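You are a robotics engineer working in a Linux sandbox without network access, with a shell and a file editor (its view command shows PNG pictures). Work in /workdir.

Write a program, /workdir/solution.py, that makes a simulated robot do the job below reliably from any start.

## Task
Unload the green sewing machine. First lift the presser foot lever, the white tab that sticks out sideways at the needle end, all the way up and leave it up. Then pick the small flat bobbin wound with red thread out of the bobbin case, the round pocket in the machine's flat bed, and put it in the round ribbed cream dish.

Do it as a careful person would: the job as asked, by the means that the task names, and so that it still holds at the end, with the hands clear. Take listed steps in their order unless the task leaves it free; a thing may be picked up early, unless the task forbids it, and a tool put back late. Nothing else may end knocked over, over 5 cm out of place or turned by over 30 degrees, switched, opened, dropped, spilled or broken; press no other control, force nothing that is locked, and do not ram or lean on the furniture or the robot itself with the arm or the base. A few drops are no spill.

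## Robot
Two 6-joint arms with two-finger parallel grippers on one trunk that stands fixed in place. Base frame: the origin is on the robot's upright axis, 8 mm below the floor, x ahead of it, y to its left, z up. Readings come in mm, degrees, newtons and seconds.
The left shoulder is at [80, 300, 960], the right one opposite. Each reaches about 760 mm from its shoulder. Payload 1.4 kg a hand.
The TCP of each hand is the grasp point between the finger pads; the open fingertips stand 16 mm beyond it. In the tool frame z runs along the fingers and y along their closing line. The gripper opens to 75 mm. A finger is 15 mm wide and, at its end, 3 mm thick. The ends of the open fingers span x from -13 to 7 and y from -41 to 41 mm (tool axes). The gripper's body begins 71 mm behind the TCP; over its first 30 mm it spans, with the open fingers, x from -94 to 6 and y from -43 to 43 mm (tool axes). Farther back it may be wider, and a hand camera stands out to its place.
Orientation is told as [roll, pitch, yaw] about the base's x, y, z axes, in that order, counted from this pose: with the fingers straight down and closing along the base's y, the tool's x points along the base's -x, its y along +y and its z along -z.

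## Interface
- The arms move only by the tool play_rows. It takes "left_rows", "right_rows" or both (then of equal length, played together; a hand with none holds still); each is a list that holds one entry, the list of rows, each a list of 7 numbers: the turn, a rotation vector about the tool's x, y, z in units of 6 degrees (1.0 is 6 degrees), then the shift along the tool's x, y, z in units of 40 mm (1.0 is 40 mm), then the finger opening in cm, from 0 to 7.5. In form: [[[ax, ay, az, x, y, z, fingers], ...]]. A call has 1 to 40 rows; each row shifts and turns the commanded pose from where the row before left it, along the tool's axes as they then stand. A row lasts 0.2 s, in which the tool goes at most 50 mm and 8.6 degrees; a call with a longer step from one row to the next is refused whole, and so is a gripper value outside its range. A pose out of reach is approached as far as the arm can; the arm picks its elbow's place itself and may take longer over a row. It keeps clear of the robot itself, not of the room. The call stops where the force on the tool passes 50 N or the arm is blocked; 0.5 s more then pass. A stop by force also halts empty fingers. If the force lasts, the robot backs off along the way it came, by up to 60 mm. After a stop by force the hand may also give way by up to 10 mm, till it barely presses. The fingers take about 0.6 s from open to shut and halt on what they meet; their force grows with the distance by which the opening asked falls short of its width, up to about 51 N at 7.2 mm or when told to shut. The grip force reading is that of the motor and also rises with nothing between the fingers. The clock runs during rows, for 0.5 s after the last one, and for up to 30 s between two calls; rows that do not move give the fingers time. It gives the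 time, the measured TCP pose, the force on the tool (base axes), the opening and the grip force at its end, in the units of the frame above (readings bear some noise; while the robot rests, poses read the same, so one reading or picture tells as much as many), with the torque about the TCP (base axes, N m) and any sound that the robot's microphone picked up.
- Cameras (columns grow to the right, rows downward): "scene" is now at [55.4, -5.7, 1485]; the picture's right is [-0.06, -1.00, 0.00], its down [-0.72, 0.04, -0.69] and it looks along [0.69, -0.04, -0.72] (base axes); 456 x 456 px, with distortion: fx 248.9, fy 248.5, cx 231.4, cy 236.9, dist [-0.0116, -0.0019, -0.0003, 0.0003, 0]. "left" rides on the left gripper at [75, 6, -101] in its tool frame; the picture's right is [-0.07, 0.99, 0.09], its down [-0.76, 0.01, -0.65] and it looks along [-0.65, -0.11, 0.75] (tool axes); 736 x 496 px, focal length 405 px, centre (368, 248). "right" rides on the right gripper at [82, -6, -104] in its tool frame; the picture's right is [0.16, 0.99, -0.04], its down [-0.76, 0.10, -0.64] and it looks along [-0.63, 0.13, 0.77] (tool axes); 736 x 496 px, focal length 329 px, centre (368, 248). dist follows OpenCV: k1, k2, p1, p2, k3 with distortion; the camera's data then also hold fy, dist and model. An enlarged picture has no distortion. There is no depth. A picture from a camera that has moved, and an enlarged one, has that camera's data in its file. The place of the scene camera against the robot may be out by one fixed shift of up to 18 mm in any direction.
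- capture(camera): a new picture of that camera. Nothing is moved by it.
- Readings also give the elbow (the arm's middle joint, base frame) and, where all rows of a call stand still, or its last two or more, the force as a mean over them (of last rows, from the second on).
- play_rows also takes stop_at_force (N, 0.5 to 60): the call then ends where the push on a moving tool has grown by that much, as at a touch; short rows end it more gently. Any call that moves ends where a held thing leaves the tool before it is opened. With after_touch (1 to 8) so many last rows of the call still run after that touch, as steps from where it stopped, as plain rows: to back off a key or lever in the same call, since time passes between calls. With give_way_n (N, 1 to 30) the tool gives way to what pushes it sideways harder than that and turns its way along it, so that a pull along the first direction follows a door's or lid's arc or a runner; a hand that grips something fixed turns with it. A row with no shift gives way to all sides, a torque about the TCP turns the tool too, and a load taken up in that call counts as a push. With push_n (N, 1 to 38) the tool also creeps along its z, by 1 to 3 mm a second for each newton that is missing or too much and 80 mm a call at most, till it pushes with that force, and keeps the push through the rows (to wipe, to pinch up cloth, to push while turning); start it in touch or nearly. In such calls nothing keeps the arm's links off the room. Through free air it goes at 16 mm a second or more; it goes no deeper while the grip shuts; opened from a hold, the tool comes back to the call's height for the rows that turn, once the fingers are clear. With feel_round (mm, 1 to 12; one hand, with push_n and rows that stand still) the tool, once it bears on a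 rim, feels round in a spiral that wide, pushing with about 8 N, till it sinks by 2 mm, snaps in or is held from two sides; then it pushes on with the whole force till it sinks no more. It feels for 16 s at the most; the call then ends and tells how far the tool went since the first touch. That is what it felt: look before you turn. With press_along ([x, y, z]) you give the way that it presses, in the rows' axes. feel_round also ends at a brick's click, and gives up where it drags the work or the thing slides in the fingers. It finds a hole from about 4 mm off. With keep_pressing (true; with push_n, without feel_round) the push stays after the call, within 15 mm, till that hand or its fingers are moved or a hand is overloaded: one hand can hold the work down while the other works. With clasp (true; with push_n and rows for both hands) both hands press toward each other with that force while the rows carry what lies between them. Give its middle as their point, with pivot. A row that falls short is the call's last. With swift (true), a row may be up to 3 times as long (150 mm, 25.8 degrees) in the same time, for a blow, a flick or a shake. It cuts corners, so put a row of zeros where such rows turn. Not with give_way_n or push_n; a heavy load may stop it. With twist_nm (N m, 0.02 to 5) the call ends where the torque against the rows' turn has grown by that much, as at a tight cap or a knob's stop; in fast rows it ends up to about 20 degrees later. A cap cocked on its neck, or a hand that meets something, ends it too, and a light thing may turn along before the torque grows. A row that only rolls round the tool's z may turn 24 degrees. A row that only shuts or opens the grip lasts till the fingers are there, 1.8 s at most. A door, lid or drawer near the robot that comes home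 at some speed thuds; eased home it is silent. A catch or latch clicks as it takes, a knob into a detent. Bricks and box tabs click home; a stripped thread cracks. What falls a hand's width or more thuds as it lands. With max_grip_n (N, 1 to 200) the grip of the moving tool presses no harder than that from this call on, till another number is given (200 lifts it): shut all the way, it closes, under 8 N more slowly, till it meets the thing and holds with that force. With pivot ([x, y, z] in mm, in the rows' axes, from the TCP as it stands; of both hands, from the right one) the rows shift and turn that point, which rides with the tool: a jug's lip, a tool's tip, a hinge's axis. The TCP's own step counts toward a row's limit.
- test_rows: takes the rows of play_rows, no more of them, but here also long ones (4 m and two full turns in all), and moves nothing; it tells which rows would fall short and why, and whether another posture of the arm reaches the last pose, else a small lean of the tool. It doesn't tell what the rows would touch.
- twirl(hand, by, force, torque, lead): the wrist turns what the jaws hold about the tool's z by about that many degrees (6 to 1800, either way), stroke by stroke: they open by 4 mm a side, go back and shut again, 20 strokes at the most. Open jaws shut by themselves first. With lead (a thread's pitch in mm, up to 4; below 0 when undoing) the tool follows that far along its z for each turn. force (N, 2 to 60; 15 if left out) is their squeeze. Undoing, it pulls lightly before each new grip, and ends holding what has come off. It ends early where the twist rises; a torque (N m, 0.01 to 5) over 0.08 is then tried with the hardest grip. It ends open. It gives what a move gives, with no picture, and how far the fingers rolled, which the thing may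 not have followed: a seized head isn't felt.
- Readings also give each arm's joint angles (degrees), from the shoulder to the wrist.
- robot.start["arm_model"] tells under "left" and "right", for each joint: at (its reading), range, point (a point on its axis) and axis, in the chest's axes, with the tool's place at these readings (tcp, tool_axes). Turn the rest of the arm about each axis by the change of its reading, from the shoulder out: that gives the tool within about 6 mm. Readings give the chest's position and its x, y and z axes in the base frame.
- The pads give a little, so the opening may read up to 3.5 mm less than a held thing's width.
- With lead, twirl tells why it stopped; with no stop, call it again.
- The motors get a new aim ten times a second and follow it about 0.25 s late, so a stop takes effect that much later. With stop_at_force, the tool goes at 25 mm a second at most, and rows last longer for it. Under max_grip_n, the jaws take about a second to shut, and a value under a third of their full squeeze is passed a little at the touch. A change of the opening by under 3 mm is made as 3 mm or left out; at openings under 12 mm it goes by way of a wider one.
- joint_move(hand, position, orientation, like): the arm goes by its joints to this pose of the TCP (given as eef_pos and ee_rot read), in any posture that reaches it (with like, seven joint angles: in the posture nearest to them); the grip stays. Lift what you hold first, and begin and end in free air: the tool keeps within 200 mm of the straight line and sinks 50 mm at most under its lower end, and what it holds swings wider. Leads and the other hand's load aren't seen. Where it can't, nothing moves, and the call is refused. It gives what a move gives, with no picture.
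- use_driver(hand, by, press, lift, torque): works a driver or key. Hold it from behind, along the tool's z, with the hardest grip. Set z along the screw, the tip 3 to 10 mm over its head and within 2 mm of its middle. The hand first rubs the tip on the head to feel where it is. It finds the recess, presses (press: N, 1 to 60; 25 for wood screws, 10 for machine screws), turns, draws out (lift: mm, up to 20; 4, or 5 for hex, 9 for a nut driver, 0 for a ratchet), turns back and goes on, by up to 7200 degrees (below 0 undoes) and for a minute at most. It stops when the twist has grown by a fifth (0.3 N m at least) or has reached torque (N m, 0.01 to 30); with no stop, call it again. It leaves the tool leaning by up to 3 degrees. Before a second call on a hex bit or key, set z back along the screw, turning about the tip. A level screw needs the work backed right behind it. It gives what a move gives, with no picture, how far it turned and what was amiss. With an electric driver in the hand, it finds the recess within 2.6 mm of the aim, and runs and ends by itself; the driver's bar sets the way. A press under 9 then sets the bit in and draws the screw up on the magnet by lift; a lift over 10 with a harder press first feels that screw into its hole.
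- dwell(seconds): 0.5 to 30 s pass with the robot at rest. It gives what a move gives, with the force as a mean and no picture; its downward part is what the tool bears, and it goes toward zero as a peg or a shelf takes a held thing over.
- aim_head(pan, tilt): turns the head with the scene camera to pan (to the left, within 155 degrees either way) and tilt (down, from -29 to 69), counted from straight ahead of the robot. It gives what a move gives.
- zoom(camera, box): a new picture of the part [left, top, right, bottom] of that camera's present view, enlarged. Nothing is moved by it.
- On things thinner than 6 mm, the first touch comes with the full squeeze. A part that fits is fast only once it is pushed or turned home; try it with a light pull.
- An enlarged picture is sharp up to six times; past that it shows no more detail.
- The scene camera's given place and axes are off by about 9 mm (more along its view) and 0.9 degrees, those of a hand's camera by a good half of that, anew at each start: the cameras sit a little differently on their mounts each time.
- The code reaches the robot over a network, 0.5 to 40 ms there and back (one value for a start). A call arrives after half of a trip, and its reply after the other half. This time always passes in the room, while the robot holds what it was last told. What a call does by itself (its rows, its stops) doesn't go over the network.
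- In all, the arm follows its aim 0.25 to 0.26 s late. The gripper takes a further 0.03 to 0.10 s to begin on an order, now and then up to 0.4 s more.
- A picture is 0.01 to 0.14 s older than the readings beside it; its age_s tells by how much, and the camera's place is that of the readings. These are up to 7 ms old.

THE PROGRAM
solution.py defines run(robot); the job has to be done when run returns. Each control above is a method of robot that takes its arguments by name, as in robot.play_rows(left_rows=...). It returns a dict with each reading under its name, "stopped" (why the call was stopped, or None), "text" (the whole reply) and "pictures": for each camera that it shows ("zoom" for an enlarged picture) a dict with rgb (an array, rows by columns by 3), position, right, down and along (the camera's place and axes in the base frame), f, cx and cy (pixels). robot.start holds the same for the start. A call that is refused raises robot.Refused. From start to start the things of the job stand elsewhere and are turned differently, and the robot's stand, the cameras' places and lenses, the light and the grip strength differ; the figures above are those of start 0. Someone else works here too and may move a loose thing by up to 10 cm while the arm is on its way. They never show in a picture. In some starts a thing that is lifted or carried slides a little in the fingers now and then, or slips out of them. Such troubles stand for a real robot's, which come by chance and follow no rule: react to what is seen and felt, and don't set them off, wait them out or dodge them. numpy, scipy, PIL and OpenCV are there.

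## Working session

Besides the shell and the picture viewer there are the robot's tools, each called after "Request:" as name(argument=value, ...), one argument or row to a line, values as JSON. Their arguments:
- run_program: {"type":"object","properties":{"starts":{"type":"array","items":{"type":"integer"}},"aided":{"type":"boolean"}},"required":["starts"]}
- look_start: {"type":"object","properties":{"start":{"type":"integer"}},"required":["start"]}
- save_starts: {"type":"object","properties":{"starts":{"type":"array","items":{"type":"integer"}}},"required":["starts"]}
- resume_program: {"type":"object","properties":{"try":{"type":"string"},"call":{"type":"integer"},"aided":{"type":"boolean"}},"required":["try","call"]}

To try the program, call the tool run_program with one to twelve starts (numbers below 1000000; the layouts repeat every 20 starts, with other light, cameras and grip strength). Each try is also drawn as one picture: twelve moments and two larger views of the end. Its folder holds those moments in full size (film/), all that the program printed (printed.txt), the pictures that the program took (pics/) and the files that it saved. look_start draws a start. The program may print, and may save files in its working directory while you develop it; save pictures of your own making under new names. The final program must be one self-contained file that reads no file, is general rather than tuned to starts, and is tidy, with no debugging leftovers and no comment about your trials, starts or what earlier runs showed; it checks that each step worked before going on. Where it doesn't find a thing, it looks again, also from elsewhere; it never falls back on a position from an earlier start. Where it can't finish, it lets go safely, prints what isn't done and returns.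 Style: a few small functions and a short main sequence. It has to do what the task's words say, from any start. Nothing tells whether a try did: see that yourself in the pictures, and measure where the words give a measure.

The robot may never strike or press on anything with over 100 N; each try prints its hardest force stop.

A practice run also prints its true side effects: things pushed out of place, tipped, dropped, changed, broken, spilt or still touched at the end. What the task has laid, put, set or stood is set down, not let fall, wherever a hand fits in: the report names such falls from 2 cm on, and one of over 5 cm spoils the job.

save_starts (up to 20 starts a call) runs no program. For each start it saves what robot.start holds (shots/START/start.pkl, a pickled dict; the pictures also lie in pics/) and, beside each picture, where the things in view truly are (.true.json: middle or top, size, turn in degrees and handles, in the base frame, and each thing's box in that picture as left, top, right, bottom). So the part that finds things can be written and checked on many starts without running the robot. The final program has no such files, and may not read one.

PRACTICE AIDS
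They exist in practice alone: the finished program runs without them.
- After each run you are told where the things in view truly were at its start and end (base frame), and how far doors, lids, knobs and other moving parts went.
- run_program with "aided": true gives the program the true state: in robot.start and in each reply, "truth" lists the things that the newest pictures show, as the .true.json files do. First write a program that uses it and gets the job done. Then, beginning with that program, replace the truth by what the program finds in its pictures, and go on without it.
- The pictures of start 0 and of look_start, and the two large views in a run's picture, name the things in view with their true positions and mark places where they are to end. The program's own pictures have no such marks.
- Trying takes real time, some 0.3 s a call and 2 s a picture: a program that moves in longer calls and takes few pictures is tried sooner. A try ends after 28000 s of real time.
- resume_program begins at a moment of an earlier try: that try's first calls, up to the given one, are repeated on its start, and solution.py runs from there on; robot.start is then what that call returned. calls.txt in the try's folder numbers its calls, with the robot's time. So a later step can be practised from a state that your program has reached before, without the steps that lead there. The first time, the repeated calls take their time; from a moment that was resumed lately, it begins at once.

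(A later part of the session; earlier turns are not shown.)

```bash
cd /workdir; cat > tr.py <<'E'
import json,numpy as np,pickle
def truth(i):
    d={}
    for c in ('scene','left','right'):
        for x in json.load(open(f'shots/{i}/pics/000_{c}.true.json'))['things']: d.setdefault(x['name'],x)
    return d
def start(i): return pickle.load(open(f'shots/{i}/start.pkl','rb'))
def Rz(a):
    a=np.radians(a);return np.array([[np.cos(a),-np.sin(a),0],[np.sin(a),np.cos(a),0],[0,0,1]])
def mpose(d):
    l=d['presser foot lever']
    if 'sewing machine' in d:
        m=d['sewing machine'];o=np.array(m['centre']);o[2]=m['foot_top_z'][0]
        return o,m['yaw']+90,1
    if 'sewing run key' in d:
        ax=d['sewing run key']['axis'];a=np.degrees(np.arctan2(ax[1],ax[0]))
    else:
        v=np.array(l['handles'][0])-l['centre'];a=np.degrees(np.arctan2(v[1],v[0])-np.arctan2(24,2))
    return np.array(l['handles'][0])-Rz(a)@[17,165.5,109],a,0
if __name__=='__main__':
  for i in range(20):
    d=truth(i)
    o,a,ok=mpose(d);R=Rz(a)
    loc=lambda p:np.round(R.T@(np.array(p)-o)).tolist()
    l=d.get('presser foot lever');b=d.get('wound bobbin');r=d.get('ramekin')
    B=o+R@[-100,10,60]
    ds=lambda p:[round(np.linalg.norm(np.array(p[:2])-[60,y])) for y in (300,-300)]
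    print(i,'M',o.round(),round(a),ok,'dL',ds(l['handles'][0]),'dB',ds(B),'dR',ds(r['centre']),'R',loc(r['centre']),r['size'],'sh', loc([60,300,960])[:2],loc([60,-300,960])[:2], (loc(b['centre']),b['size']) if b else '', loc(d['potted money plant']['centre']) if 'potted money plant' in d else '', l['now'])
  print(truth(4)['needle bar'],truth(4)['bobbin winder switch'])
E
python3 tr.py
```

```text
0 M [ 772. -164.  788.] 2 1 dL [781, 783] dB [764, 628] dR [618, 510] R [-240.0, 71.0, 23.0] [91.0, 89.0, 46.0] sh [-695.0, 489.0] [-716.0, -111.0] ([-101.0, 10.0, 60.0], [21.0, 21.0, 12.0])  13.2
1 M [605. 428. 774.] 83 1 dL [417, 855] dB [524, 819] dR [455, 673] R [-234.0, 72.0, 23.0] [97.0, 94.0, 46.0] sh [-193.0, 525.0] [-789.0, 452.0]  [158.0, 341.0, 125.0] 13.2
2 M [596. 433. 773.] 87 1 dL [405, 846] dB [522, 820] dR [469, 669] R [-248.0, 67.0, 24.0] [86.0, 84.0, 48.0] sh [-161.0, 528.0] [-760.0, 497.0] ([-100.0, 11.0, 60.0], [21.0, 21.0, 12.0]) [161.0, 339.0, 125.0] 13.2
3 M [ 760. -139.  787.] -2 1 dL [772, 792] dB [736, 625] dR [580, 531] R [-237.0, 85.0, 23.0] [95.0, 93.0, 44.0] sh [-715.0, 414.0] [-694.0, -185.0]   13.2
4 M [ 737. -174.  788.] 41 1 dL [673, 638] dB [798, 599] dR [650, 421] R [-222.0, 152.0, 23.0] [96.0, 93.0, 47.0] sh [-200.0, 802.0] [-594.0, 349.0] ([-100.0, 10.0, 60.0], [21.0, 21.0, 12.0]) [161.0, 369.0, 125.0] 13.2
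5 M [ 800. -103.  783.] 44 0 dL [694, 717] dB [808, 675] dR [550, 429] R [-258.0, 253.0, 23.0] [97.0, 94.0, 46.0] sh [-255.0, 803.0] [-671.0, 370.0]  [178.0, 370.0, 126.0] 13.2
6 M [700. 447. 789.] 85 1 dL [509, 913] dB [623, 898] dR [411, 662] R [-243.0, 216.0, 23.0] [90.0, 87.0, 46.0] sh [-202.0, 625.0] [-800.0, 572.0] ([-100.0, 10.0, 60.0], [21.0, 21.0, 12.0]) [156.0, 302.0, 125.0] 13.2
7 M [821. -83. 783.] 46 0 dL [702, 738] dB [819, 701] dR [695, 511] R [-255.0, 120.0, 22.0] [88.0, 86.0, 43.0] sh [-247.0, 816.0] [-682.0, 402.0]  [103.0, 337.0, 126.0] 13.2
8 M [774. -86. 775.] 41 1 dL [667, 710] dB [772, 651] dR [573, 453] R [-242.0, 188.0, 24.0] [84.0, 82.0, 47.0] sh [-286.0, 760.0] [-679.0, 307.0]  [154.0, 363.0, 125.0] 13.2
9 M [810. -78. 788.] 48 0 dL [688, 727] dB [809, 693] dR [462, 404] R [-268.0, 350.0, 22.0] [88.0, 86.0, 44.0] sh [-224.0, 810.0] [-668.0, 407.0] ([-100.0, 11.0, 61.0], [21.0, 21.0, 12.0]) [177.0, 302.0, 126.0] 13.2
10 M [670. 440. 787.] 86 1 dL [477, 888] dB [594, 873] dR [464, 678] R [-246.0, 139.0, 23.0] [85.0, 83.0, 47.0] sh [-182.0, 599.0] [-781.0, 557.0]  [111.0, 316.0, 125.0] 13.2
11 M [763.  -5. 777.] 46 0 dL [622, 731] dB [727, 667] dR [413, 441] R [-261.0, 304.0, 24.0] [93.0, 90.0, 46.0] sh [-272.0, 716.0] [-702.0, 298.0] ([-100.0, 10.0, 61.0], [21.0, 21.0, 12.0]) [95.0, 355.0, 126.0] 13.2
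12 M [841. 314. 781.] 40 0 dL [705, 1019] dB [699, 893] dR [573, 775] R [-219.0, 69.0, 25.0] [93.0, 91.0, 50.0] sh [-609.0, 489.0] [-993.0, 27.0]   13.2
13 M [585. 463. 776.] 89 1 dL [403, 861] dB [517, 839] dR [305, 585] R [-259.0, 230.0, 23.0] [84.0, 82.0, 45.0] sh [-172.0, 522.0] [-772.0, 512.0] ([-100.0, 9.0, 60.0], [21.0, 21.0, 12.0]) [176.0, 392.0, 126.0] 13.2
14 M [783. -15. 774.] 40 0 dL [654, 759] dB [740, 679] dR [595, 529] R [-223.0, 124.0, 25.0] [95.0, 93.0, 50.0] sh [-354.0, 704.0] [-738.0, 243.0] ([-96.0, 7.0, 60.0], [21.0, 21.0, 12.0]) [152.0, 321.0, 125.0] 13.2
15 M [ 780. -103.  786.] 4 1 dL [765, 813] dB [737, 651] dR [495, 612] R [-249.0, 229.0, 24.0] [91.0, 89.0, 47.0] sh [-690.0, 452.0] [-732.0, -146.0]   13.2
16 M [559. 447. 770.] 90 1 dL [373, 835] dB [491, 811] dR [362, 606] R [-250.0, 152.0, 25.0] [93.0, 90.0, 49.0] sh [-147.0, 499.0] [-747.0, 499.0] ([-100.0, 11.0, 60.0], [21.0, 21.0, 12.0]) [156.0, 295.0, 125.0] 13.2
17 M [815. -41. 781.] 51 0 dL [674, 739] dB [799, 710] dR [587, 491] R [-231.0, 215.0, 25.0] [86.0, 83.0, 49.0] sh [-205.0, 802.0] [-674.0, 428.0]  [170.0, 318.0, 126.0] 13.2
18 M [729.  46. 774.] 50 1 dL [570, 723] dB [679, 658] dR [399, 431] R [-265.0, 278.0, 24.0] [86.0, 84.0, 48.0] sh [-235.0, 676.0] [-695.0, 290.0] ([-101.0, 11.0, 61.0], [21.0, 21.0, 12.0]) [136.0, 336.0, 126.0] 13.2
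19 M [ 783. -111.  784.] 6 1 dL [762, 805] dB [746, 650] dR [542, 551] R [-252.0, 146.0, 23.0] [86.0, 83.0, 46.0] sh [-676.0, 484.0] [-739.0, -112.0] ([-101.0, 10.0, 60.0], [21.0, 21.0, 12.0])  13.2
{'name': 'needle bar', 'centre': [665.0, -99.0, 901.0], 'moves': 'slides', 'axis': [0.0, 0.0, -1.0], 'now': -0.0, 'shut_open': [0.0, 19.0]} {'name': 'bobbin winder switch', 'centre': [804.0, -258.0, 1049.0], 'handles': [[804.0, -258.0, 1051.0]], 'moves': 'slides', 'axis': [0.66, -0.75, 0.0], 'now': 0.0, 'shut_open': [0.0, 22.0]}
```

```bash
cd /workdir; cat > solution.py <<'E'
import numpy as np, pickle
def run(robot):
    s=robot.start
    print(s['truth'] if not isinstance(s['truth'],dict) else s['truth'])
    t=s['truth']
    things=t if isinstance(t,list) else t.get('things')
    d={x['name']:x for x in things}
    c=s['pictures']['scene']
    def proj(p):
        v=np.array(p)-c['position'];z=v@c['along']
        return c['cx']+c['f']*(v@c['right'])/z, c['cy']+c['f']*(v@c['down'])/z
    l=d['presser foot lever'];h=np.array(l['handles'][0]);v=h-l['centre'];v[2]=0;v/=np.linalg.norm(v)
    out=[]
    for p,w in ((h-v*165,76),(h,30),(h-v*165+np.array([-v[1],v[0],0])*110-[0,0,50],30)):
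        u,vv=proj(p)
        r=robot.zoom(camera='scene',box=[int(u-w),int(vv-w),int(u+w),int(vv+w)])
        print(r['text']);print({k:(x if k!='rgb' else x.shape) for k,x in r['pictures']['zoom'].items()}, list(r), list(r['pictures']))
    r=robot.play_rows(left_rows=[[[0,0,0,0,0,-0.5,7.5]]*4])
    print(r['text'],list(r['pictures']))
    r=robot.test_rows(left_rows=[[[0,0,0,-20,0,-0.5,7.5]]*1])
    print(r)
    r=robot.dwell(seconds=.5)
    print(r['text'],list(r['pictures']))
E
```

```text
(no output)
```

Request:
run_program(
  starts=[0,9],
  aided=true,
)

```text
start 0: the program ran to its end; ended at 2 s after 6 calls; force stops 0; side effects: none; picture: runs/002_start0/film.png
truly, at the start (base frame, mm): presser foot lever middle [781.0, -22.0, 888.0], slid to 13.2 (shut 0.0, open 13.0); wound bobbin middle [671.0, -158.0, 848.0], turned 92.0 degrees; ramekin middle [530.0, -101.0, 811.0], turned 142.0 degrees; empty bobbin middle [549.0, -473.0, 794.0], turned -88.0 degrees; sewing machine switch middle [636.0, -314.0, 806.0], slid to -0.0 (shut 0.0, open 22.0); full bobbin middle [551.0, -523.0, 794.0], turned -88.0 degrees; thread spool middle [630.0, -504.0, 810.0], turned -88.0 degrees; stiff leather strap middle [660.0, 144.0, 789.0], turned -63.0 degrees; stitch length dial middle [733.0, -305.0, 913.0], turned to 0.0 degrees (shut 0.0, open 120.0); thread spool middle [632.0, -549.0, 810.0], turned -88.0 degrees; sewing run key middle [737.0, -135.0, 1008.0], slid to -0.0 (shut 0.0, open 3.0); sewing machine middle [772.0, -164.0, 924.0], turned -88.0 degrees; hand wheel middle [800.0, -365.0, 993.0], turned to -0.0 degrees (shut 0.0, open 360.0)
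truly, at the end (base frame, mm): presser foot lever middle [781.0, -22.0, 888.0], slid to 13.2 (shut 0.0, open 13.0); wound bobbin middle [671.0, -158.0, 848.0], turned 92.0 degrees; ramekin middle [530.0, -101.0, 811.0], turned 142.0 degrees; empty bobbin middle [549.0, -473.0, 794.0], turned -88.0 degrees; sewing machine switch middle [636.0, -314.0, 806.0], slid to -0.0 (shut 0.0, open 22.0); full bobbin middle [551.0, -523.0, 794.0], turned -88.0 degrees; thread spool middle [630.0, -504.0, 810.0], turned -88.0 degrees; stitch length dial middle [733.0, -305.0, 913.0], turned to 0.0 degrees (shut 0.0, open 120.0); stiff leather strap middle [660.0, 144.0, 789.0], turned -63.0 degrees; thread spool middle [632.0, -549.0, 810.0], turned -88.0 degrees; sewing run key middle [737.0, -135.0, 1008.0], slid to -0.0 (shut 0.0, open 3.0); sewing machine middle [772.0, -164.0, 924.0], turned -88.0 degrees; hand wheel middle [800.0, -365.0, 993.0], turned to -0.0 degrees (shut 0.0, open 360.0); needle bar middle [763.0, -60.0, 902.0], slid to -0.0 (shut 0.0, open 19.0)
truly, parts that move: presser foot lever slides from 0 (shut) to 13 (open) mm: 13.2 at the start, 13.2 to 13.2 on the way, 13.2 at the end; sewing machine switch slides from 0 (shut) to 22 (open) mm: -0 at the start, -0 to -0 on the way, -0 at the end; stitch length dial turns from 0 (shut) to 120 (open) degrees: 0 at the start, 0 to 0 on the way, 0 at the end; sewing run key slides from 0 (shut) to 3 (open) mm: -0 at the start, -0 to -0 on the way, -0 at the end; hand wheel turns from 0 (shut) to 360 (open) degrees: -0 at the start, -0 to -0 on the way, -0 at the end; bobbin winder switch slides from 0 (shut) to 22 (open) mm: 0 at the start, 0 to 0 on the way, 0 at the end; needle bar slides from 0 (shut) to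 19 (open) mm: -0 at the start, -0 to -0 on the way, -0 at the end
: 0, 'foot_top_z': [788.0, 800.0]}, {'name': 'sewing machine switch', 'centre': [636.0, -314.0, 806.0], 'handles': [[634.0, -314.0, 806.0]], 'moves': 'slides', 'axis': [0.0, 0.0, 1.0], 'now': -0.0, 'shut_open': [0.0, 22.0]}, {'name': 'full bobbin', 'centre': [551.0, -523.0, 794.0], 'size': [21.0, 21.0, 12.0], 'yaw': -88.0, 'tilt': 0, 'foot_top_z': [788.0, 800.0]}, {'name': 'thread spool', 'centre': [630.0, -504.0, 810.0], 'size': [28.0, 28.0, 45.0], 'yaw': -88.0, 'tilt': 0, 'foot_top_z': [788.0, 833.0]}, {'name': 'stitch length dial', 'centre': [733.0, -305.0, 913.0], 'handles': [[731.0, -305.0, 913.0]], 'moves': 'turns', 'axis': [1.0, 0.04, 0.0], 'pivot': [742.0, -305.0, 913.0], 'now': 0.0, 'shut_open': [0.0, 120.0]}, {'name': 'stiff leather strap', 'centre': [660.0, 144.0, 789.0], 'size': [36.0, 140.0, 3.0], 'yaw': -63.0, 'tilt': 0, 'foot_top_z': [788.0, 791.0]}, {'name': 'thread spool', 'centre': [632.0, -549.0, 810.0], 'size': [28.0, 28.0, 45.0], 'yaw': -88.0, 'tilt': 0, 'foot_top_z': [788.0, 833.0]}, {'name': 'sewing run key', 'centre': [737.0, -135.0, 1008.0], 'handles': [[733.0, -135.0, 1008.0]], 'moves': 'slides', 'axis': [1.0, 0.04, 0.0], 'now': -0.0, 'shut_open': [0.0, 3.0]}, {'name': 'sewing machine', 'centre': [772.0, -164.0, 924.0], 'size': [380.0, 270.0, 272.0], 'yaw': -88.0, 'tilt': 0, 'foot_top_z': [788.0, 1060.0]}, {'name': 'hand wheel', 'centre': [800.0, -365.0, 993.0], 'handles': [[800.0, -365.0, 993.0]], 'moves': 'turns', 'axis': [0.04, -1.0, 0.0], 'pivot': [799.0, -353.0, 993.0], 'now': -0.0, 'shut_open': [0.0, 360.0]}, {'name': 'needle bar', 'centre': [763.0, -60.0, 902.0], 'moves': 'slides', 'axis': [0.0, 0.0, -1.0], 'now': -0.0, 'shut_open': [0.0, 19.0]}], 'pictures': {}}
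time_s: 2.4
left_eef_pos: [395.7, 298.3, 960.2]
left_ee_rot: [-0.3, 0.9, -0.3]
left_force: [0.2, -0.2, -2.3]
left_mean force: [-0.31, -0.13, -2.13]
left_moment: [0.04, -0.03, -0.01]
left_gripper_width: 75.0
left_grasp_force: 0.2
left_joint angles: [0.1, 24.9, 0.0, 78.8, 77.2, 89.7, -0.2]
left_elbow: [191.1, 300.1, 1199.0]
right_eef_pos: [397.5, -298.9, 884.8]
right_ee_rot: [0.4, -0.2, 0.3]
right_force: [-0.9, 0.5, 0.6]
right_mean force: [-0.04, 0.06, 0.37]
right_moment: [-0.02, -0.03, -0.02]
right_gripper_width: 75.0
right_grasp_force: 0.1
right_joint angles: [0.0, 26.7, 0.0, 93.4, 59.8, 89.6, -0.3]
right_elbow: [199.1, -300.0, 1196.0]
chest position: [0.1, -0.0, 960.0]
chest axes: [[1.0, 0.0, 0.0], [0.0, 1.0, 0.0], [0.0, 0.0, 1.0]]
head pan, tilt: [-3.2, 46.2] []

start 9: the program ran to its end; ended at 2 s after 6 calls; force stops 0; side effects: none; picture: runs/002_start9/film.png
truly, at the start (base frame, mm): presser foot lever middle [715.0, 28.0, 889.0], slid to 13.2 (shut 0.0, open 13.0); wound bobbin middle [735.0, -145.0, 849.0], turned 138.0 degrees; ramekin middle [371.0, -42.0, 810.0], turned -51.0 degrees; stiff leather strap middle [511.0, 27.0, 790.0], turned -59.0 degrees; book middle [430.0, 487.0, 774.0], turned -43.0 degrees; book middle [429.0, 488.0, 739.0], turned -42.0 degrees; potted money plant middle [705.0, 256.0, 914.0], turned -76.0 degrees; book middle [430.0, 487.0, 711.0], turned -43.0 degrees; book middle [429.0, 489.0, 684.0], turned -42.0 degrees; sewing run key middle [765.0, -82.0, 1009.0], slid to -0.0 (shut 0.0, open 3.0)
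truly, at the end (base frame, mm): presser foot lever middle [715.0, 28.0, 889.0], slid to 13.2 (shut 0.0, open 13.0); wound bobbin middle [735.0, -145.0, 849.0], turned 138.0 degrees; ramekin middle [371.0, -42.0, 810.0], turned -51.0 degrees; stiff leather strap middle [511.0, 27.0, 790.0], turned -59.0 degrees; book middle [430.0, 487.0, 774.0], turned -43.0 degrees; potted money plant middle [705.0, 256.0, 914.0], turned -76.0 degrees; book middle [429.0, 488.0, 739.0], turned -42.0 degrees; book middle [430.0, 487.0, 711.0], turned -43.0 degrees; book middle [429.0, 489.0, 684.0], turned -42.0 degrees; sewing machine switch middle [823.0, -280.0, 807.0], slid to -0.0 (shut 0.0, open 22.0); sewing run key middle [765.0, -82.0, 1009.0], slid to -0.0 (shut 0.0, open 3.0)
truly, parts that move: presser foot lever slides from 0 (shut) to 13 (open) mm: 13.2 at the start, 13.2 to 13.2 on the way, 13.2 at the end; sewing run key slides from 0 (shut) to 3 (open) mm: -0 at the start, -0 to -0 on the way, -0 at the end; needle bar slides from 0 (shut) to 19 (open) mm: -0 at the start, -0 to -0 on the way, -0 at the end; sewing machine switch slides from 0 (shut) to 22 (open) mm: -0 at the start, -0 to -0 on the way, -0 at the end
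e last pose from here)', 'truth': [{'name': 'presser foot lever', 'centre': [715.0, 28.0, 889.0], 'handles': [[699.0, 46.0, 897.0]], 'moves': 'slides', 'axis': [0.0, 0.0, -1.0], 'now': 13.2, 'shut_open': [0.0, 13.0]}, {'name': 'wound bobbin', 'centre': [735.0, -145.0, 849.0], 'size': [21.0, 21.0, 12.0], 'yaw': 138.0, 'tilt': 0, 'foot_top_z': [843.0, 855.0]}, {'name': 'ramekin', 'centre': [371.0, -42.0, 810.0], 'size': [88.0, 86.0, 44.0], 'yaw': -51.0, 'tilt': 0, 'foot_top_z': [789.0, 832.0]}, {'name': 'stiff leather strap', 'centre': [511.0, 27.0, 790.0], 'size': [36.0, 140.0, 3.0], 'yaw': -59.0, 'tilt': 0, 'foot_top_z': [789.0, 792.0]}, {'name': 'book', 'centre': [430.0, 487.0, 774.0], 'size': [242.0, 151.0, 37.0], 'yaw': -43.0, 'tilt': 0, 'foot_top_z': [756.0, 793.0]}, {'name': 'potted money plant', 'centre': [705.0, 256.0, 914.0], 'size': [152.0, 176.0, 251.0], 'yaw': -76.0, 'tilt': 0, 'foot_top_z': [789.0, 1039.0]}, {'name': 'book', 'centre': [429.0, 488.0, 739.0], 'size': [175.0, 160.0, 34.0], 'yaw': -42.0, 'tilt': 0, 'foot_top_z': [722.0, 756.0]}, {'name': 'book', 'centre': [430.0, 487.0, 711.0], 'size': [197.0, 143.0, 21.0], 'yaw': -43.0, 'tilt': 0, 'foot_top_z': [701.0, 722.0]}, {'name': 'book', 'centre': [429.0, 489.0, 684.0], 'size': [246.0, 152.0, 34.0], 'yaw': -42.0, 'tilt': 0, 'foot_top_z': [667.0, 701.0]}, {'name': 'sewing machine switch', 'centre': [823.0, -280.0, 807.0], 'handles': [[821.0, -281.0, 807.0]], 'moves': 'slides', 'axis': [0.0, 0.0, 1.0], 'now': -0.0, 'shut_open': [0.0, 22.0]}, {'name': 'sewing run key', 'centre': [765.0, -82.0, 1009.0], 'handles': [[763.0, -85.0, 1009.0]], 'moves': 'slides', 'axis': [0.67, 0.74, 0.0], 'now': -0.0, 'shut_open': [0.0, 3.0]}], 'pictures': {}}
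time_s: 2.4
left_eef_pos: [386.8, 222.5, 956.9]
left_ee_rot: [0.3, 0.6, 0.0]
left_force: [-0.1, -0.2, -1.8]
left_mean force: [0.38, 0.59, -1.92]
left_moment: [0.01, -0.02, 0.0]
left_gripper_width: 75.0
left_grasp_force: 0.1
left_joint angles: [11.9, 24.5, 0.0, 80.0, 76.2, 90.2, 11.9]
left_elbow: [187.1, 273.0, 1200.0]
right_eef_pos: [393.9, -298.9, 884.0]
right_ee_rot: [-0.3, 0.7, 0.6]
right_force: [0.6, -0.1, -0.8]
right_mean force: [0.25, 0.04, -0.02]
right_moment: [-0.01, 0.0, -0.03]
right_gripper_width: 75.0
right_grasp_force: 0.0
right_joint angles: [0.3, 26.9, 0.0, 93.4, 60.4, 90.3, -0.2]
right_elbow: [199.1, -299.0, 1196.0]
chest position: [0.1, 0.0, 959.9]
chest axes: [[1.0, 0.0, 0.0], [0.0, 1.0, 0.0], [0.0, 0.0, 1.0]]
head pan, tilt: [-7.0, 59.2] []
```

```bash
cd /workdir; ls runs/002_start0 runs/002_start0/*/; cat runs/002_start0/calls.txt; grep -v "^\(left\|right\|chest\|head\)" runs/002_start0/printed.txt | cut -c1-700; cat > mont.py <<'E'
import sys,cv2,numpy as np
def mont(ims,cols,w,out):
    L=[]
    for im in ims:
        if isinstance(im,str): im=cv2.imread(im)
        L.append(cv2.resize(im,(w,int(round(im.shape[0]*w/im.shape[1]))),interpolation=cv2.INTER_AREA if w<im.shape[1] else cv2.INTER_CUBIC))
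    h=max(x.shape[0] for x in L)
    L=[np.pad(x,((0,h-x.shape[0]),(0,0),(0,0))) for x in L]
    while len(L)%cols: L.append(np.zeros_like(L[0]))
    cv2.imwrite(out,np.vstack([np.hstack(L[i:i+cols]) for i in range(0,len(L),cols)]))
if __name__=='__main__': mont(sys.argv[4:],int(sys.argv[2]),int(sys.argv[3]),sys.argv[1])
E
python3 mont.py v/a.png 3 600 runs/002_start*/pics/*zoom*.png
```

```text
runs/002_start0:
calls.txt
film
film.png
pics
printed.txt
solution.py

runs/002_start0/film/:
00_0s.png
01_0s.png
02_0s.png
03_0s.png
04_0s.png
05_0s.png
06_2s.png
07_2s.png
08_2s.png
09_2s.png
10_2s.png
11_2s.png

runs/002_start0/pics/:
000_left.json
000_left.png
000_right.json
000_right.png
000_scene.json
000_scene.png
001_zoom.json
001_zoom.png
002_zoom.json
002_zoom.png
003_zoom.json
003_zoom.png
1 0.0 s zoom
2 0.1 s zoom
3 0.1 s zoom
4 1.4 s play_rows
5 1.4 s test_rows
6 2.4 s dwell
[{'name': 'presser foot lever', 'centre': [781.0, -22.0, 888.0], 'handles': [[782.0, 2.0, 897.0]], 'moves': 'slides', 'axis': [0.0, 0.0, -1.0], 'now': 13.2, 'shut_open': [0.0, 13.0]}, {'name': 'wound bobbin', 'centre': [671.0, -158.0, 848.0], 'size': [21.0, 21.0, 12.0], 'yaw': 92.0, 'tilt': 0, 'foot_top_z': [842.0, 854.0]}, {'name': 'ramekin', 'centre': [530.0, -101.0, 811.0], 'size': [91.0, 89.0, 46.0], 'yaw': 142.0, 'tilt': 0, 'foot_top_z': [788.0, 833.0]}, {'name': 'empty bobbin', 'centre': [549.0, -473.0, 794.0], 'size': [21.0, 21.0, 12.0], 'yaw': -88.0, 'tilt': 0, 'foot_top_z': [788.0, 800.0]}, {'name': 'sewing machine switch', 'centre': [636.0, -314.0, 806.0], 'handles': [[634.0, -314.
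2.99 times; it has an f, cx and cy of its own
{'position': array([  55.4,   -5.7, 1485. ]), 'right': array([-0.0562, -0.9984,  0.    ]), 'down': array([-0.7212,  0.0406, -0.6916]), 'along': array([ 0.6905, -0.0389, -0.7223]), 'f': 743.0, 'cx': 136.1, 'cy': 323.6, 'age_s': 0.045, 'rgb': (456, 456, 3)} ['stopped', 'text', '2.99 times; it has an f, cx and cy of its own', 'truth', 'pictures'] ['zoom']
7.58 times; it has an f, cx and cy of its own
{'position': array([  55.4,   -5.7, 1485. ]), 'right': array([-0.0562, -0.9984,  0.    ]), 'down': array([-0.7212,  0.0406, -0.6916]), 'along': array([ 0.6905, -0.0389, -0.7223]), 'f': 1886.3, 'cx': 329.5, 'cy': 470.3, 'age_s': 0.042, 'rgb': (456, 456, 3)} ['stopped', 'text', '7.58 times; it has an f, cx and cy of its own', 'truth', 'pictures'] ['zoom']
7.58 times; it has an f, cx and cy of its own
{'position': array([  55.4,   -5.7, 1485. ]), 'right': array([-0.0562, -0.9984,  0.    ]), 'down': array([-0.7212,  0.0406, -0.6916]), 'along': array([ 0.6905, -0.0389, -0.7223]), 'f': 1886.3, 'cx': -19.4, 'cy': 242.3, 'age_s': 0.028, 'rgb': (456, 456, 3)} ['stopped', 'text', '7.58 times; it has an f, cx and cy of its own', 'truth', 'pictures'] ['zoom']
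time_s: 1.4
{'stopped': None, 'text': 'left hand would fall short: row 1 (row 1: joint 4 at its end (1 is at the shoulder); short by 737.0 mm and 0.0 degrees; no clear posture reaches the last pose from here)', 'left hand would fall short': 'row 1 (row 1: joint 4 at its end (1 is at the shoulder); short by 737.0 mm and 0.0 degrees; no clear posture reaches the last pose from here)', 'truth': [{'name': 'presser foot lever', 'centre': [781.0, -22.0, 888.0], 'handles': [[782.0, 2.0, 897.0]], 'moves': 'slides', 'axis': [0.0, 0.0, -1.0], 'now': 13.2, 'shut_open': [0.0, 13.0]}, {'name': 'wound bobbin', 'centre': [671.0, -158.0, 848.0], 'size': [21.0, 21.0, 12.0], 'yaw': 92.0, 'tilt': 0, 'foot_top_z': [842.0, 
time_s: 2.4
```

View /workdir/v/a.png

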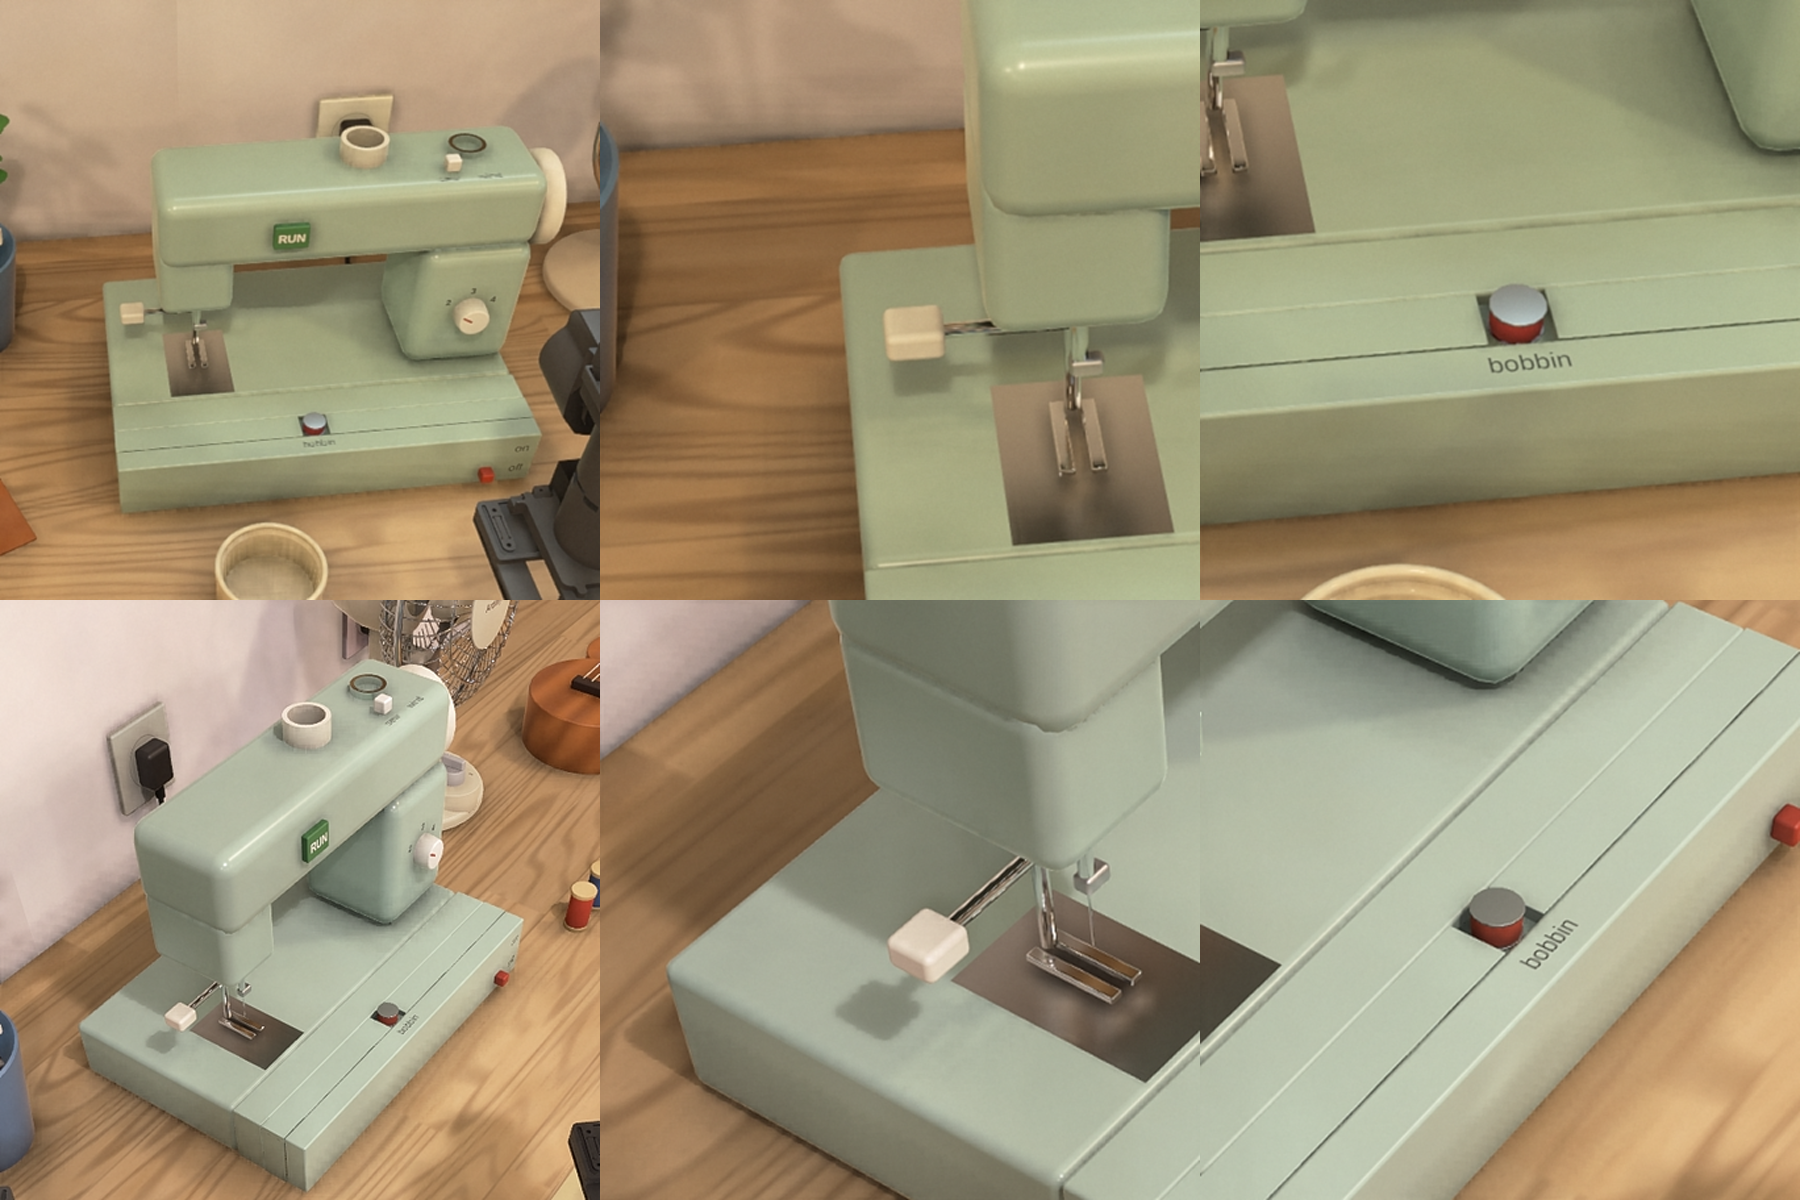

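View /workdir/runs/002_start9/film.png

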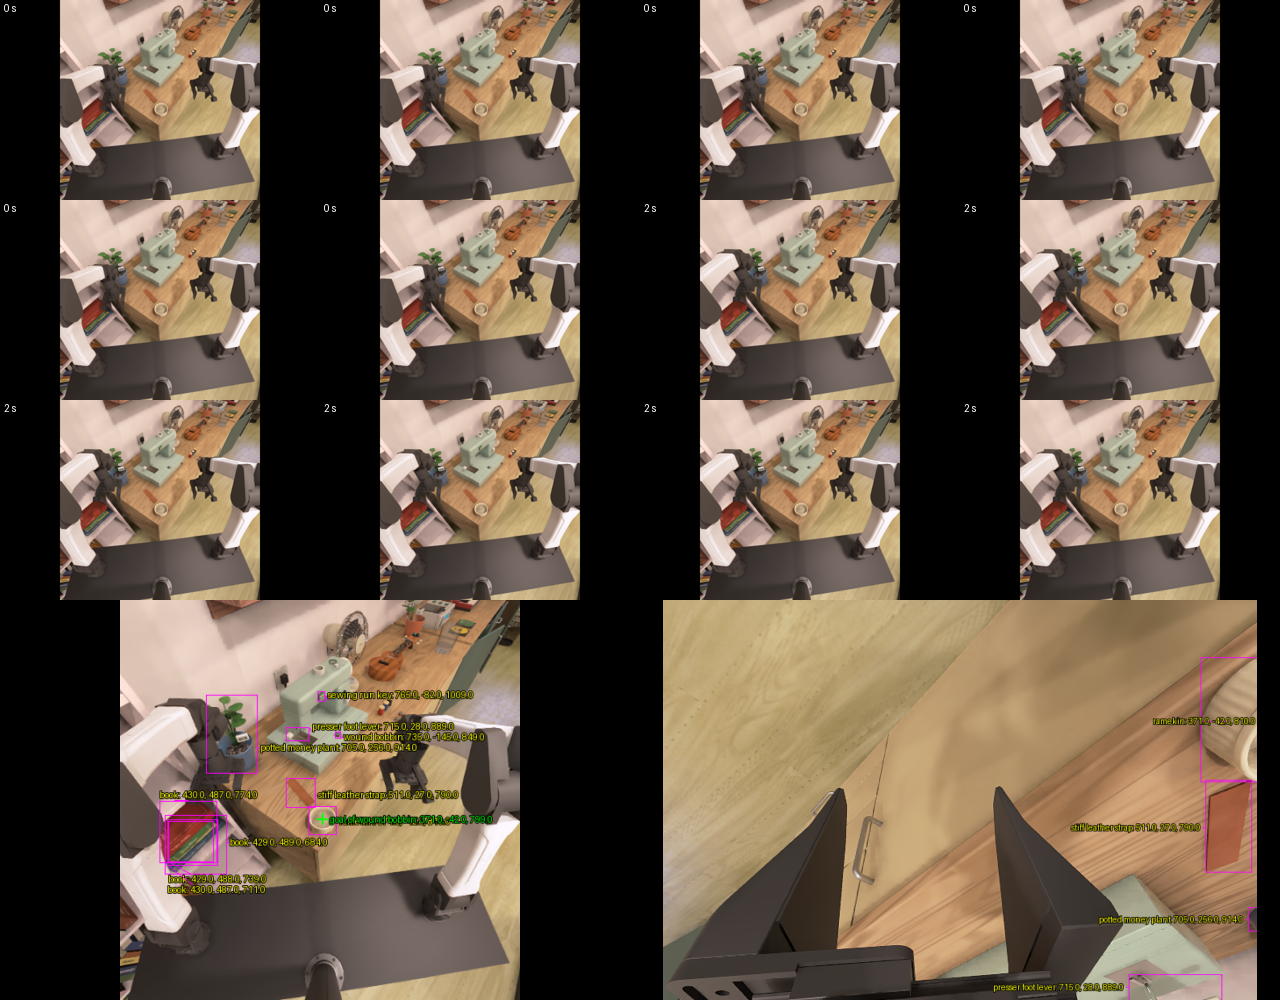

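```bash
cd /workdir; cat > base.py <<'E'
import numpy as np, cv2, pickle
from scipy.spatial.transform import Rotation as Rot
DOWN = np.diag([-1.0, 1.0, -1.0])
def unit(v): v=np.asarray(v,float); return v/np.linalg.norm(v)
def read_pose(r,h): return np.array(r[h+'_eef_pos'],float), Rot.from_euler('xyz',r[h+'_ee_rot'],degrees=True).as_matrix()@DOWN
def attitude(yaw,lean,roll):
    return Rot.from_euler('ZY',[yaw,-lean],degrees=True).as_matrix()@DOWN@Rot.from_euler('z',roll,degrees=True).as_matrix()
def ik(h,p,R):
    b=np.array([60,300 if h=='left' else -300,960.])
    W=p+R@[-43.7,0,-166.4]-b
    yaw=np.arctan2(W[1],W[0]);o=np.array([np.cos(yaw),np.sin(yaw),0]);s=np.array([-o[1],o[0],0])
    z=R[:,2];j5=np.arcsin(z@s);a=np.arctan2(z@o,z[2])%(2*np.pi)
    r=W@o-20-74*np.sin(a);hh=W[2]-74*np.cos(a);d=np.hypot(r,hh)
    L1,L2=264.,252.3
    c=np.clip((d*d-L1*L1-L2*L2)/(2*L1*L2),-1,1);e=np.arccos(c)
    j2=np.arctan2(r,hh)-np.arctan2(L2*np.sin(e),L1+L2*np.cos(e));j3=e+np.radians(13.76);j4=a-j2-j3
    x0=o*np.cos(a)-np.array([0,0,1])*np.sin(a)
    j6=np.arctan2(np.cross(x0,R[:,0])@z,x0@R[:,0])
    return np.degrees([yaw,j2,j3,j4,j5,j6]),L1+L2-d
class Arm:
    def __init__(s,robot,h):
        s.robot=robot;s.h=h;s.r=robot.start;s.cp,s.cR=read_pose(s.r,h);s.grip=s.r[h+'_gripper_width']
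    def pose(s): return read_pose(s.r,s.h)
    def go(s,p=None,R=None,grip=None,step=35,turn=7,still=0,**kw):
        p=s.cp if p is None else np.array(p,float);R=s.cR if R is None else R
        if grip is not None: s.grip=grip
        rv=Rot.from_matrix(s.cR.T@R).as_rotvec()
        n=int(max(1,np.ceil(np.linalg.norm(p-s.cp)/step),np.ceil(np.degrees(np.linalg.norm(rv))/turn)))
        rows=[]
        for i in range(n):
            Ri=s.cR@Rot.from_rotvec(rv*i/n).as_matrix()
            rows.append([*map(float,np.degrees(rv)/n/6),*map(float,Ri.T@(p-s.cp)/n/40),min(7.5,s.grip/10)])
        rows+=[[0]*6+[min(7.5,s.grip/10)]]*still
        for i in range(0,len(rows),40):
            s.r=s.robot.play_rows(**{s.h+'_rows':[rows[i:i+40]]},**kw)
        s.cp,s.cR=p,R
        mp,mR=s.pose()
        print('go',s.h,'t',s.r['time_s'],p.round(1),'err',(mp-p).round(1),np.degrees(Rot.from_matrix(mR@R.T).as_rotvec()).round(1),'F',s.r[s.h+'_force'],'w',s.r[s.h+'_gripper_width'],'J',s.r[s.h+'_joint angles'],ik(s.h,p,R)[0].round(1),s.r['stopped'])
        return s.r
E
cat base.py > solution.py; cat >> solution.py <<'E'
def run(robot):
    A=Arm(robot,'right')
    A.go([397,-300,1000])
    for k in range(3): A.go()
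    for k in range(5): A.go(A.cp+[0,0,2])
    for k in range(8): A.go(A.cp+[0,0,-2])
    for k in range(5): A.go(A.cp+[0,2,0])
    for k in range(5): A.go(A.cp+[2,0,0])
    A.go([450,-150,1100],attitude(30,60,0))
    robot.aim_head(pan=-10,tilt=45)
    out=[]
    for roll,g in ((-45,75),(-45,0),(45,0),(45,75),(45,30),(110,30),(-110,30)):
        A.go([400,30,1150],attitude(75,90,roll),grip=g,still=4)
        r=robot.capture(camera='scene');c=r['pictures']['scene']
        p,R=A.pose()
        for off,w in (([0,0,-90],90),([-10,0,-20],32)):
            v=p+R@off-c['position'];z=v@c['along'];u,vv=c['cx']+c['f']*(v@c['right'])/z, c['cy']+c['f']*(v@c['down'])/z
            zz=robot.zoom(camera='scene',box=[int(u-w),int(vv-w),int(u+w),int(vv+w)])
            out.append((p,R,zz['pictures']['zoom']))
        print(list(A.r['pictures']))
        robot.capture(camera='right')
    pickle.dump(out,open('out.pkl','wb'))
E
```

```text
(no output)
```

Request:
run_program(
  starts=[12],
)

```text
start 12: the program ran to its end; ended at 42 s after 64 calls; force stops 0; side effects: none; picture: runs/003_start12/film.png
truly, at the start (base frame, mm): presser foot lever middle [762.0, 432.0, 882.0], slid to 13.2 (shut 0.0, open 13.0); ramekin middle [628.0, 227.0, 806.0], turned 113.0 degrees; stiff leather strap middle [599.0, 456.0, 783.0], turned -57.0 degrees
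truly, at the end (base frame, mm): presser foot lever middle [762.0, 432.0, 882.0], slid to 13.2 (shut 0.0, open 13.0); wound bobbin middle [757.0, 258.0, 841.0], turned 130.0 degrees; ramekin middle [628.0, 227.0, 806.0], turned 113.0 degrees; stiff leather strap middle [599.0, 456.0, 783.0], turned -57.0 degrees
truly, parts that move: presser foot lever slides from 0 (shut) to 13 (open) mm: 13.2 at the start, 13.2 to 13.2 on the way, 13.2 at the end
, 89.5, 0.5] [ 1.4 24.6 71.2 83.9  0.4  0.9] None
go right t 17.4 [ 399. -290.  994.] err [-1.5 -1.7  0. ] [0.1 0.  0.1] F [-3.8, -0.2, 0.1] w 75.1 J [1.1, 24.9, 0.0, 70.8, 84.1, 89.5, 0.5] [ 1.4 25.1 70.5 84.1  0.4  0.9] None
go right t 18.1 [ 401. -290.  994.] err [-0.6 -1.3  2. ] [ 0.1 -0.4  0.1] F [-5.8, -0.2, -1.6] w 75.1 J [1.1, 25.2, 0.0, 69.9, 84.3, 89.5, 0.5] [ 1.4 25.7 69.8 84.4  0.4  0.9] None
go right t 18.8 [ 403. -290.  994.] err [-0.8 -1.   2.1] [ 0.1 -0.4  0.1] F [-4.9, 0.2, -2.9] w 75.1 J [1.2, 25.7, 0.0, 69.1, 84.6, 89.5, 0.6] [ 1.4 26.2 69.  84.6  0.4  0.9] None
go right t 19.5 [ 405. -290.  994.] err [-0.8 -1.1  1.9] [ 0.1 -0.3  0.1] F [-5.4, -1.0, -3.5] w 75.1 J [1.2, 26.3, 0.0, 68.3, 84.8, 89.5, 0.6] [ 1.4 26.7 68.2 84.9  0.4  0.9] None
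go right t 20.3 [ 407. -290.  994.] err [ 0.4 -1.1  1.8] [ 0.1 -0.6  0.1] F [-5.6, -1.3, -2.8] w 75.1 J [1.2, 26.9, 0.0, 67.5, 84.9, 89.5, 0.6] [ 1.4 27.2 67.4 85.1  0.4  0.9] None
go right t 22.8 [ 450. -150. 1100.] err [ 1.1 -1.8 -1.5] [-0.2  0.8 -0.6] F [1.9, -1.5, 1.4] w 75.1 J [17.1, -7.1, 0.0, 102.2, 26.2, 79.2, -6.2] [ 17.4  -7.7 103.   25.3  10.9  -6.4] None
go right t 27.8 [ 400.   30. 1150.] err [-0.5 -3.  -2.2] [ 0.   0.7 -0.5] F [-2.5, -1.5, -1.2] w 75.1 J [33.4, -5.3, 0.0, 118.9, -23.3, 48.8, -44.5] [ 33.6  -4.8 118.2 -23.4  41.4 -45. ] None
[]
go right t 30.0 [ 400.   30. 1150.] err [-0.4 -2.1  1.4] [ 0.3  0.  -0.3] F [-1.4, -1.2, -0.2] w 0.0 J [33.5, -5.3, 0.0, 118.6, -23.7, 48.7, -44.7] [ 33.6  -4.8 118.2 -23.4  41.4 -45. ] None
[]
go right t 34.0 [ 400.   30. 1150.] err [-2.7 -0.3 -0.8] [-0.2  0.3  0. ] F [-2.3, -0.5, -0.6] w 0.0 J [26.4, 4.3, 0.0, 109.0, -22.9, 41.4, 44.9] [ 26.3   4.7 108.7 -23.4  48.7  45. ] None
[]
go right t 36.1 [ 400.   30. 1150.] err [-2.1 -0.5  0.5] [-0.1  0.   0.1] F [-4.0, -1.4, -1.9] w 74.9 J [26.3, 4.3, 0.0, 108.8, -22.9, 41.3, 44.8] [ 26.3   4.7 108.7 -23.4  48.7  45. ] None
[]
go right t 37.9 [ 400.   30. 1150.] err [-2.2 -0.3  0.9] [-0.2 -0.1 -0. ] F [-1.9, -1.2, -0.5] w 30.1 J [26.4, 4.3, 0.0, 108.8, -22.8, 41.3, 44.8] [ 26.3   4.7 108.7 -23.4  48.7  45. ] None
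[]
go right t 41.3 [ 400.   30. 1150.] err [-1.3 -0.4  6.4] [ 0.3 -0.6  0.2] F [-0.6, 0.1, 2.1] w 30.1 J [25.2, 8.6, 0.0, 114.1, -33.5, 40.0, 110.1] [ 25.2   8.9 114.7 -33.6  49.8 110. ] None
[]
go right t 42.3 [ 400.   30. 1150.] err [-0.2 -0.4  2.8] [ -34.2 -127.     1.2] F [0.7, 0.5, 0.5] w 30.1 J [25.3, 8.5, 0.0, 114.9, -32.0, 40.0, 117.4] [  35.    -3.6  127.8  -34.3   40.  -110. ] None
[]
```

```bash
cd /workdir; cut -c1-110 runs/003_start12/printed.txt | head -24; python3 mont.py v/a.png 4 456 $(ls runs/003_start12/pics/*zoom*.png | head -12);  python3 mont.py v/b.png 3 600 $(ls runs/003_start12/pics/*right.png | sed -n 2,7p)
```

```text
go right t 1.4 [ 397. -300. 1000.] err [-0.7  0.4 -1.9] [-0.   0.2  0. ] F [-4.6, 0.5, -2.8] w 75.1 J [-0.1, 2
go right t 2.1 [ 397. -300. 1000.] err [-0.6  0.3 -1.8] [-0.   0.1  0. ] F [-2.3, 0.4, -1.8] w 75.1 J [-0.1, 2
go right t 2.8 [ 397. -300. 1000.] err [-0.6  0.3 -1.8] [-0.   0.1  0. ] F [-2.6, 0.6, -1.6] w 75.1 J [-0.1, 2
go right t 3.5 [ 397. -300. 1000.] err [-0.6  0.3 -1.8] [-0.   0.1  0. ] F [-2.8, -0.4, -1.6] w 75.1 J [-0.1, 
go right t 4.3 [ 397. -300. 1002.] err [ 1.5  0.4 -1. ] [ 0.  -0.5 -0. ] F [-4.6, 0.5, -3.4] w 75.1 J [-0.1, 2
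go right t 5.0 [ 397. -300. 1004.] err [ 3.5  0.4 -0.8] [ 0.  -1.1  0. ] F [-3.5, 1.2, -2.7] w 75.1 J [-0.1, 2
go right t 5.7 [ 397. -300. 1006.] err [ 5.9  0.7 -0.4] [ 0.  -1.7  0. ] F [-9.7, 0.8, -6.0] w 75.1 J [0.0, 24
go right t 6.4 [ 397. -300. 1008.] err [ 8.   0.2 -0.2] [ 0.  -2.4  0. ] F [-5.0, 0.2, -2.1] w 75.1 J [-0.1, 2
go right t 7.2 [ 397. -300. 1010.] err [ 8.9  0.5 -0.8] [ 0.  -2.7 -0. ] F [-5.5, -0.1, -3.7] w 75.1 J [-0.1, 
go right t 7.9 [ 397. -300. 1008.] err [8.9 0.4 1.2] [ 0.  -2.7 -0. ] F [-4.1, 0.6, -3.5] w 75.1 J [-0.1, 24.9
go right t 8.6 [ 397. -300. 1006.] err [8.8 0.2 2.3] [ 0.  -2.5 -0. ] F [-0.2, 0.5, 1.1] w 75.1 J [-0.1, 24.9,
go right t 9.3 [ 397. -300. 1004.] err [6.9 0.4 2.3] [ 0. -2.  0.] F [0.6, 0.8, 0.0] w 75.1 J [-0.1, 24.9, 0.0
go right t 10.1 [ 397. -300. 1002.] err [5.6 0.7 2.6] [ 0.  -1.6  0. ] F [0.9, 0.0, 1.3] w 75.1 J [0.0, 24.9, 
go right t 10.8 [ 397. -300. 1000.] err [3.9 0.7 2.8] [ 0.  -1.1  0. ] F [-0.1, 0.7, 0.6] w 75.1 J [-0.1, 24.9
go right t 11.5 [ 397. -300.  998.] err [0.9 0.7 1.3] [ 0.  -0.2  0. ] F [1.0, 1.1, 0.1] w 75.1 J [0.0, 24.9, 
go right t 12.3 [ 397. -300.  996.] err [0.7 0.9 1. ] [ 0.  -0.1 -0. ] F [2.2, 0.6, 1.4] w 75.1 J [0.0, 24.9, 
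go right t 13.0 [ 397. -300.  994.] err [0.6 0.3 0.6] [0. 0. 0.] F [2.4, 0.1, 1.7] w 75.1 J [-0.1, 24.9, 0.0, 
go right t 13.7 [ 397. -298.  994.] err [ 0.1 -0.3 -0.2] [-0.   0.2  0.1] F [1.3, 0.1, 0.6] w 75.1 J [0.1, 24.
go right t 14.4 [ 397. -296.  994.] err [ 0.5 -1.6 -0.2] [0.1 0.1 0.1] F [2.8, -0.6, 1.9] w 75.1 J [0.2, 24.9,
go right t 15.2 [ 397. -294.  994.] err [ 0.4 -1.8 -0.5] [0.1 0.1 0.1] F [-0.6, 0.1, 0.2] w 75.1 J [0.5, 24.9,
go right t 15.9 [ 397. -292.  994.] err [ 0.2 -1.5 -0.2] [0.1 0.1 0.1] F [2.4, -0.4, 1.0] w 75.1 J [0.8, 24.9,
go right t 16.6 [ 397. -290.  994.] err [ 0.  -1.5 -0.4] [0.1 0.1 0.1] F [1.3, -1.6, 0.3] w 75.1 J [1.1, 24.9,
go right t 17.4 [ 399. -290.  994.] err [-1.5 -1.7  0. ] [0.1 0.  0.1] F [-3.8, -0.2, 0.1] w 75.1 J [1.1, 24.9
go right t 18.1 [ 401. -290.  994.] err [-0.6 -1.3  2. ] [ 0.1 -0.4  0.1] F [-5.8, -0.2, -1.6] w 75.1 J [1.1, 
```

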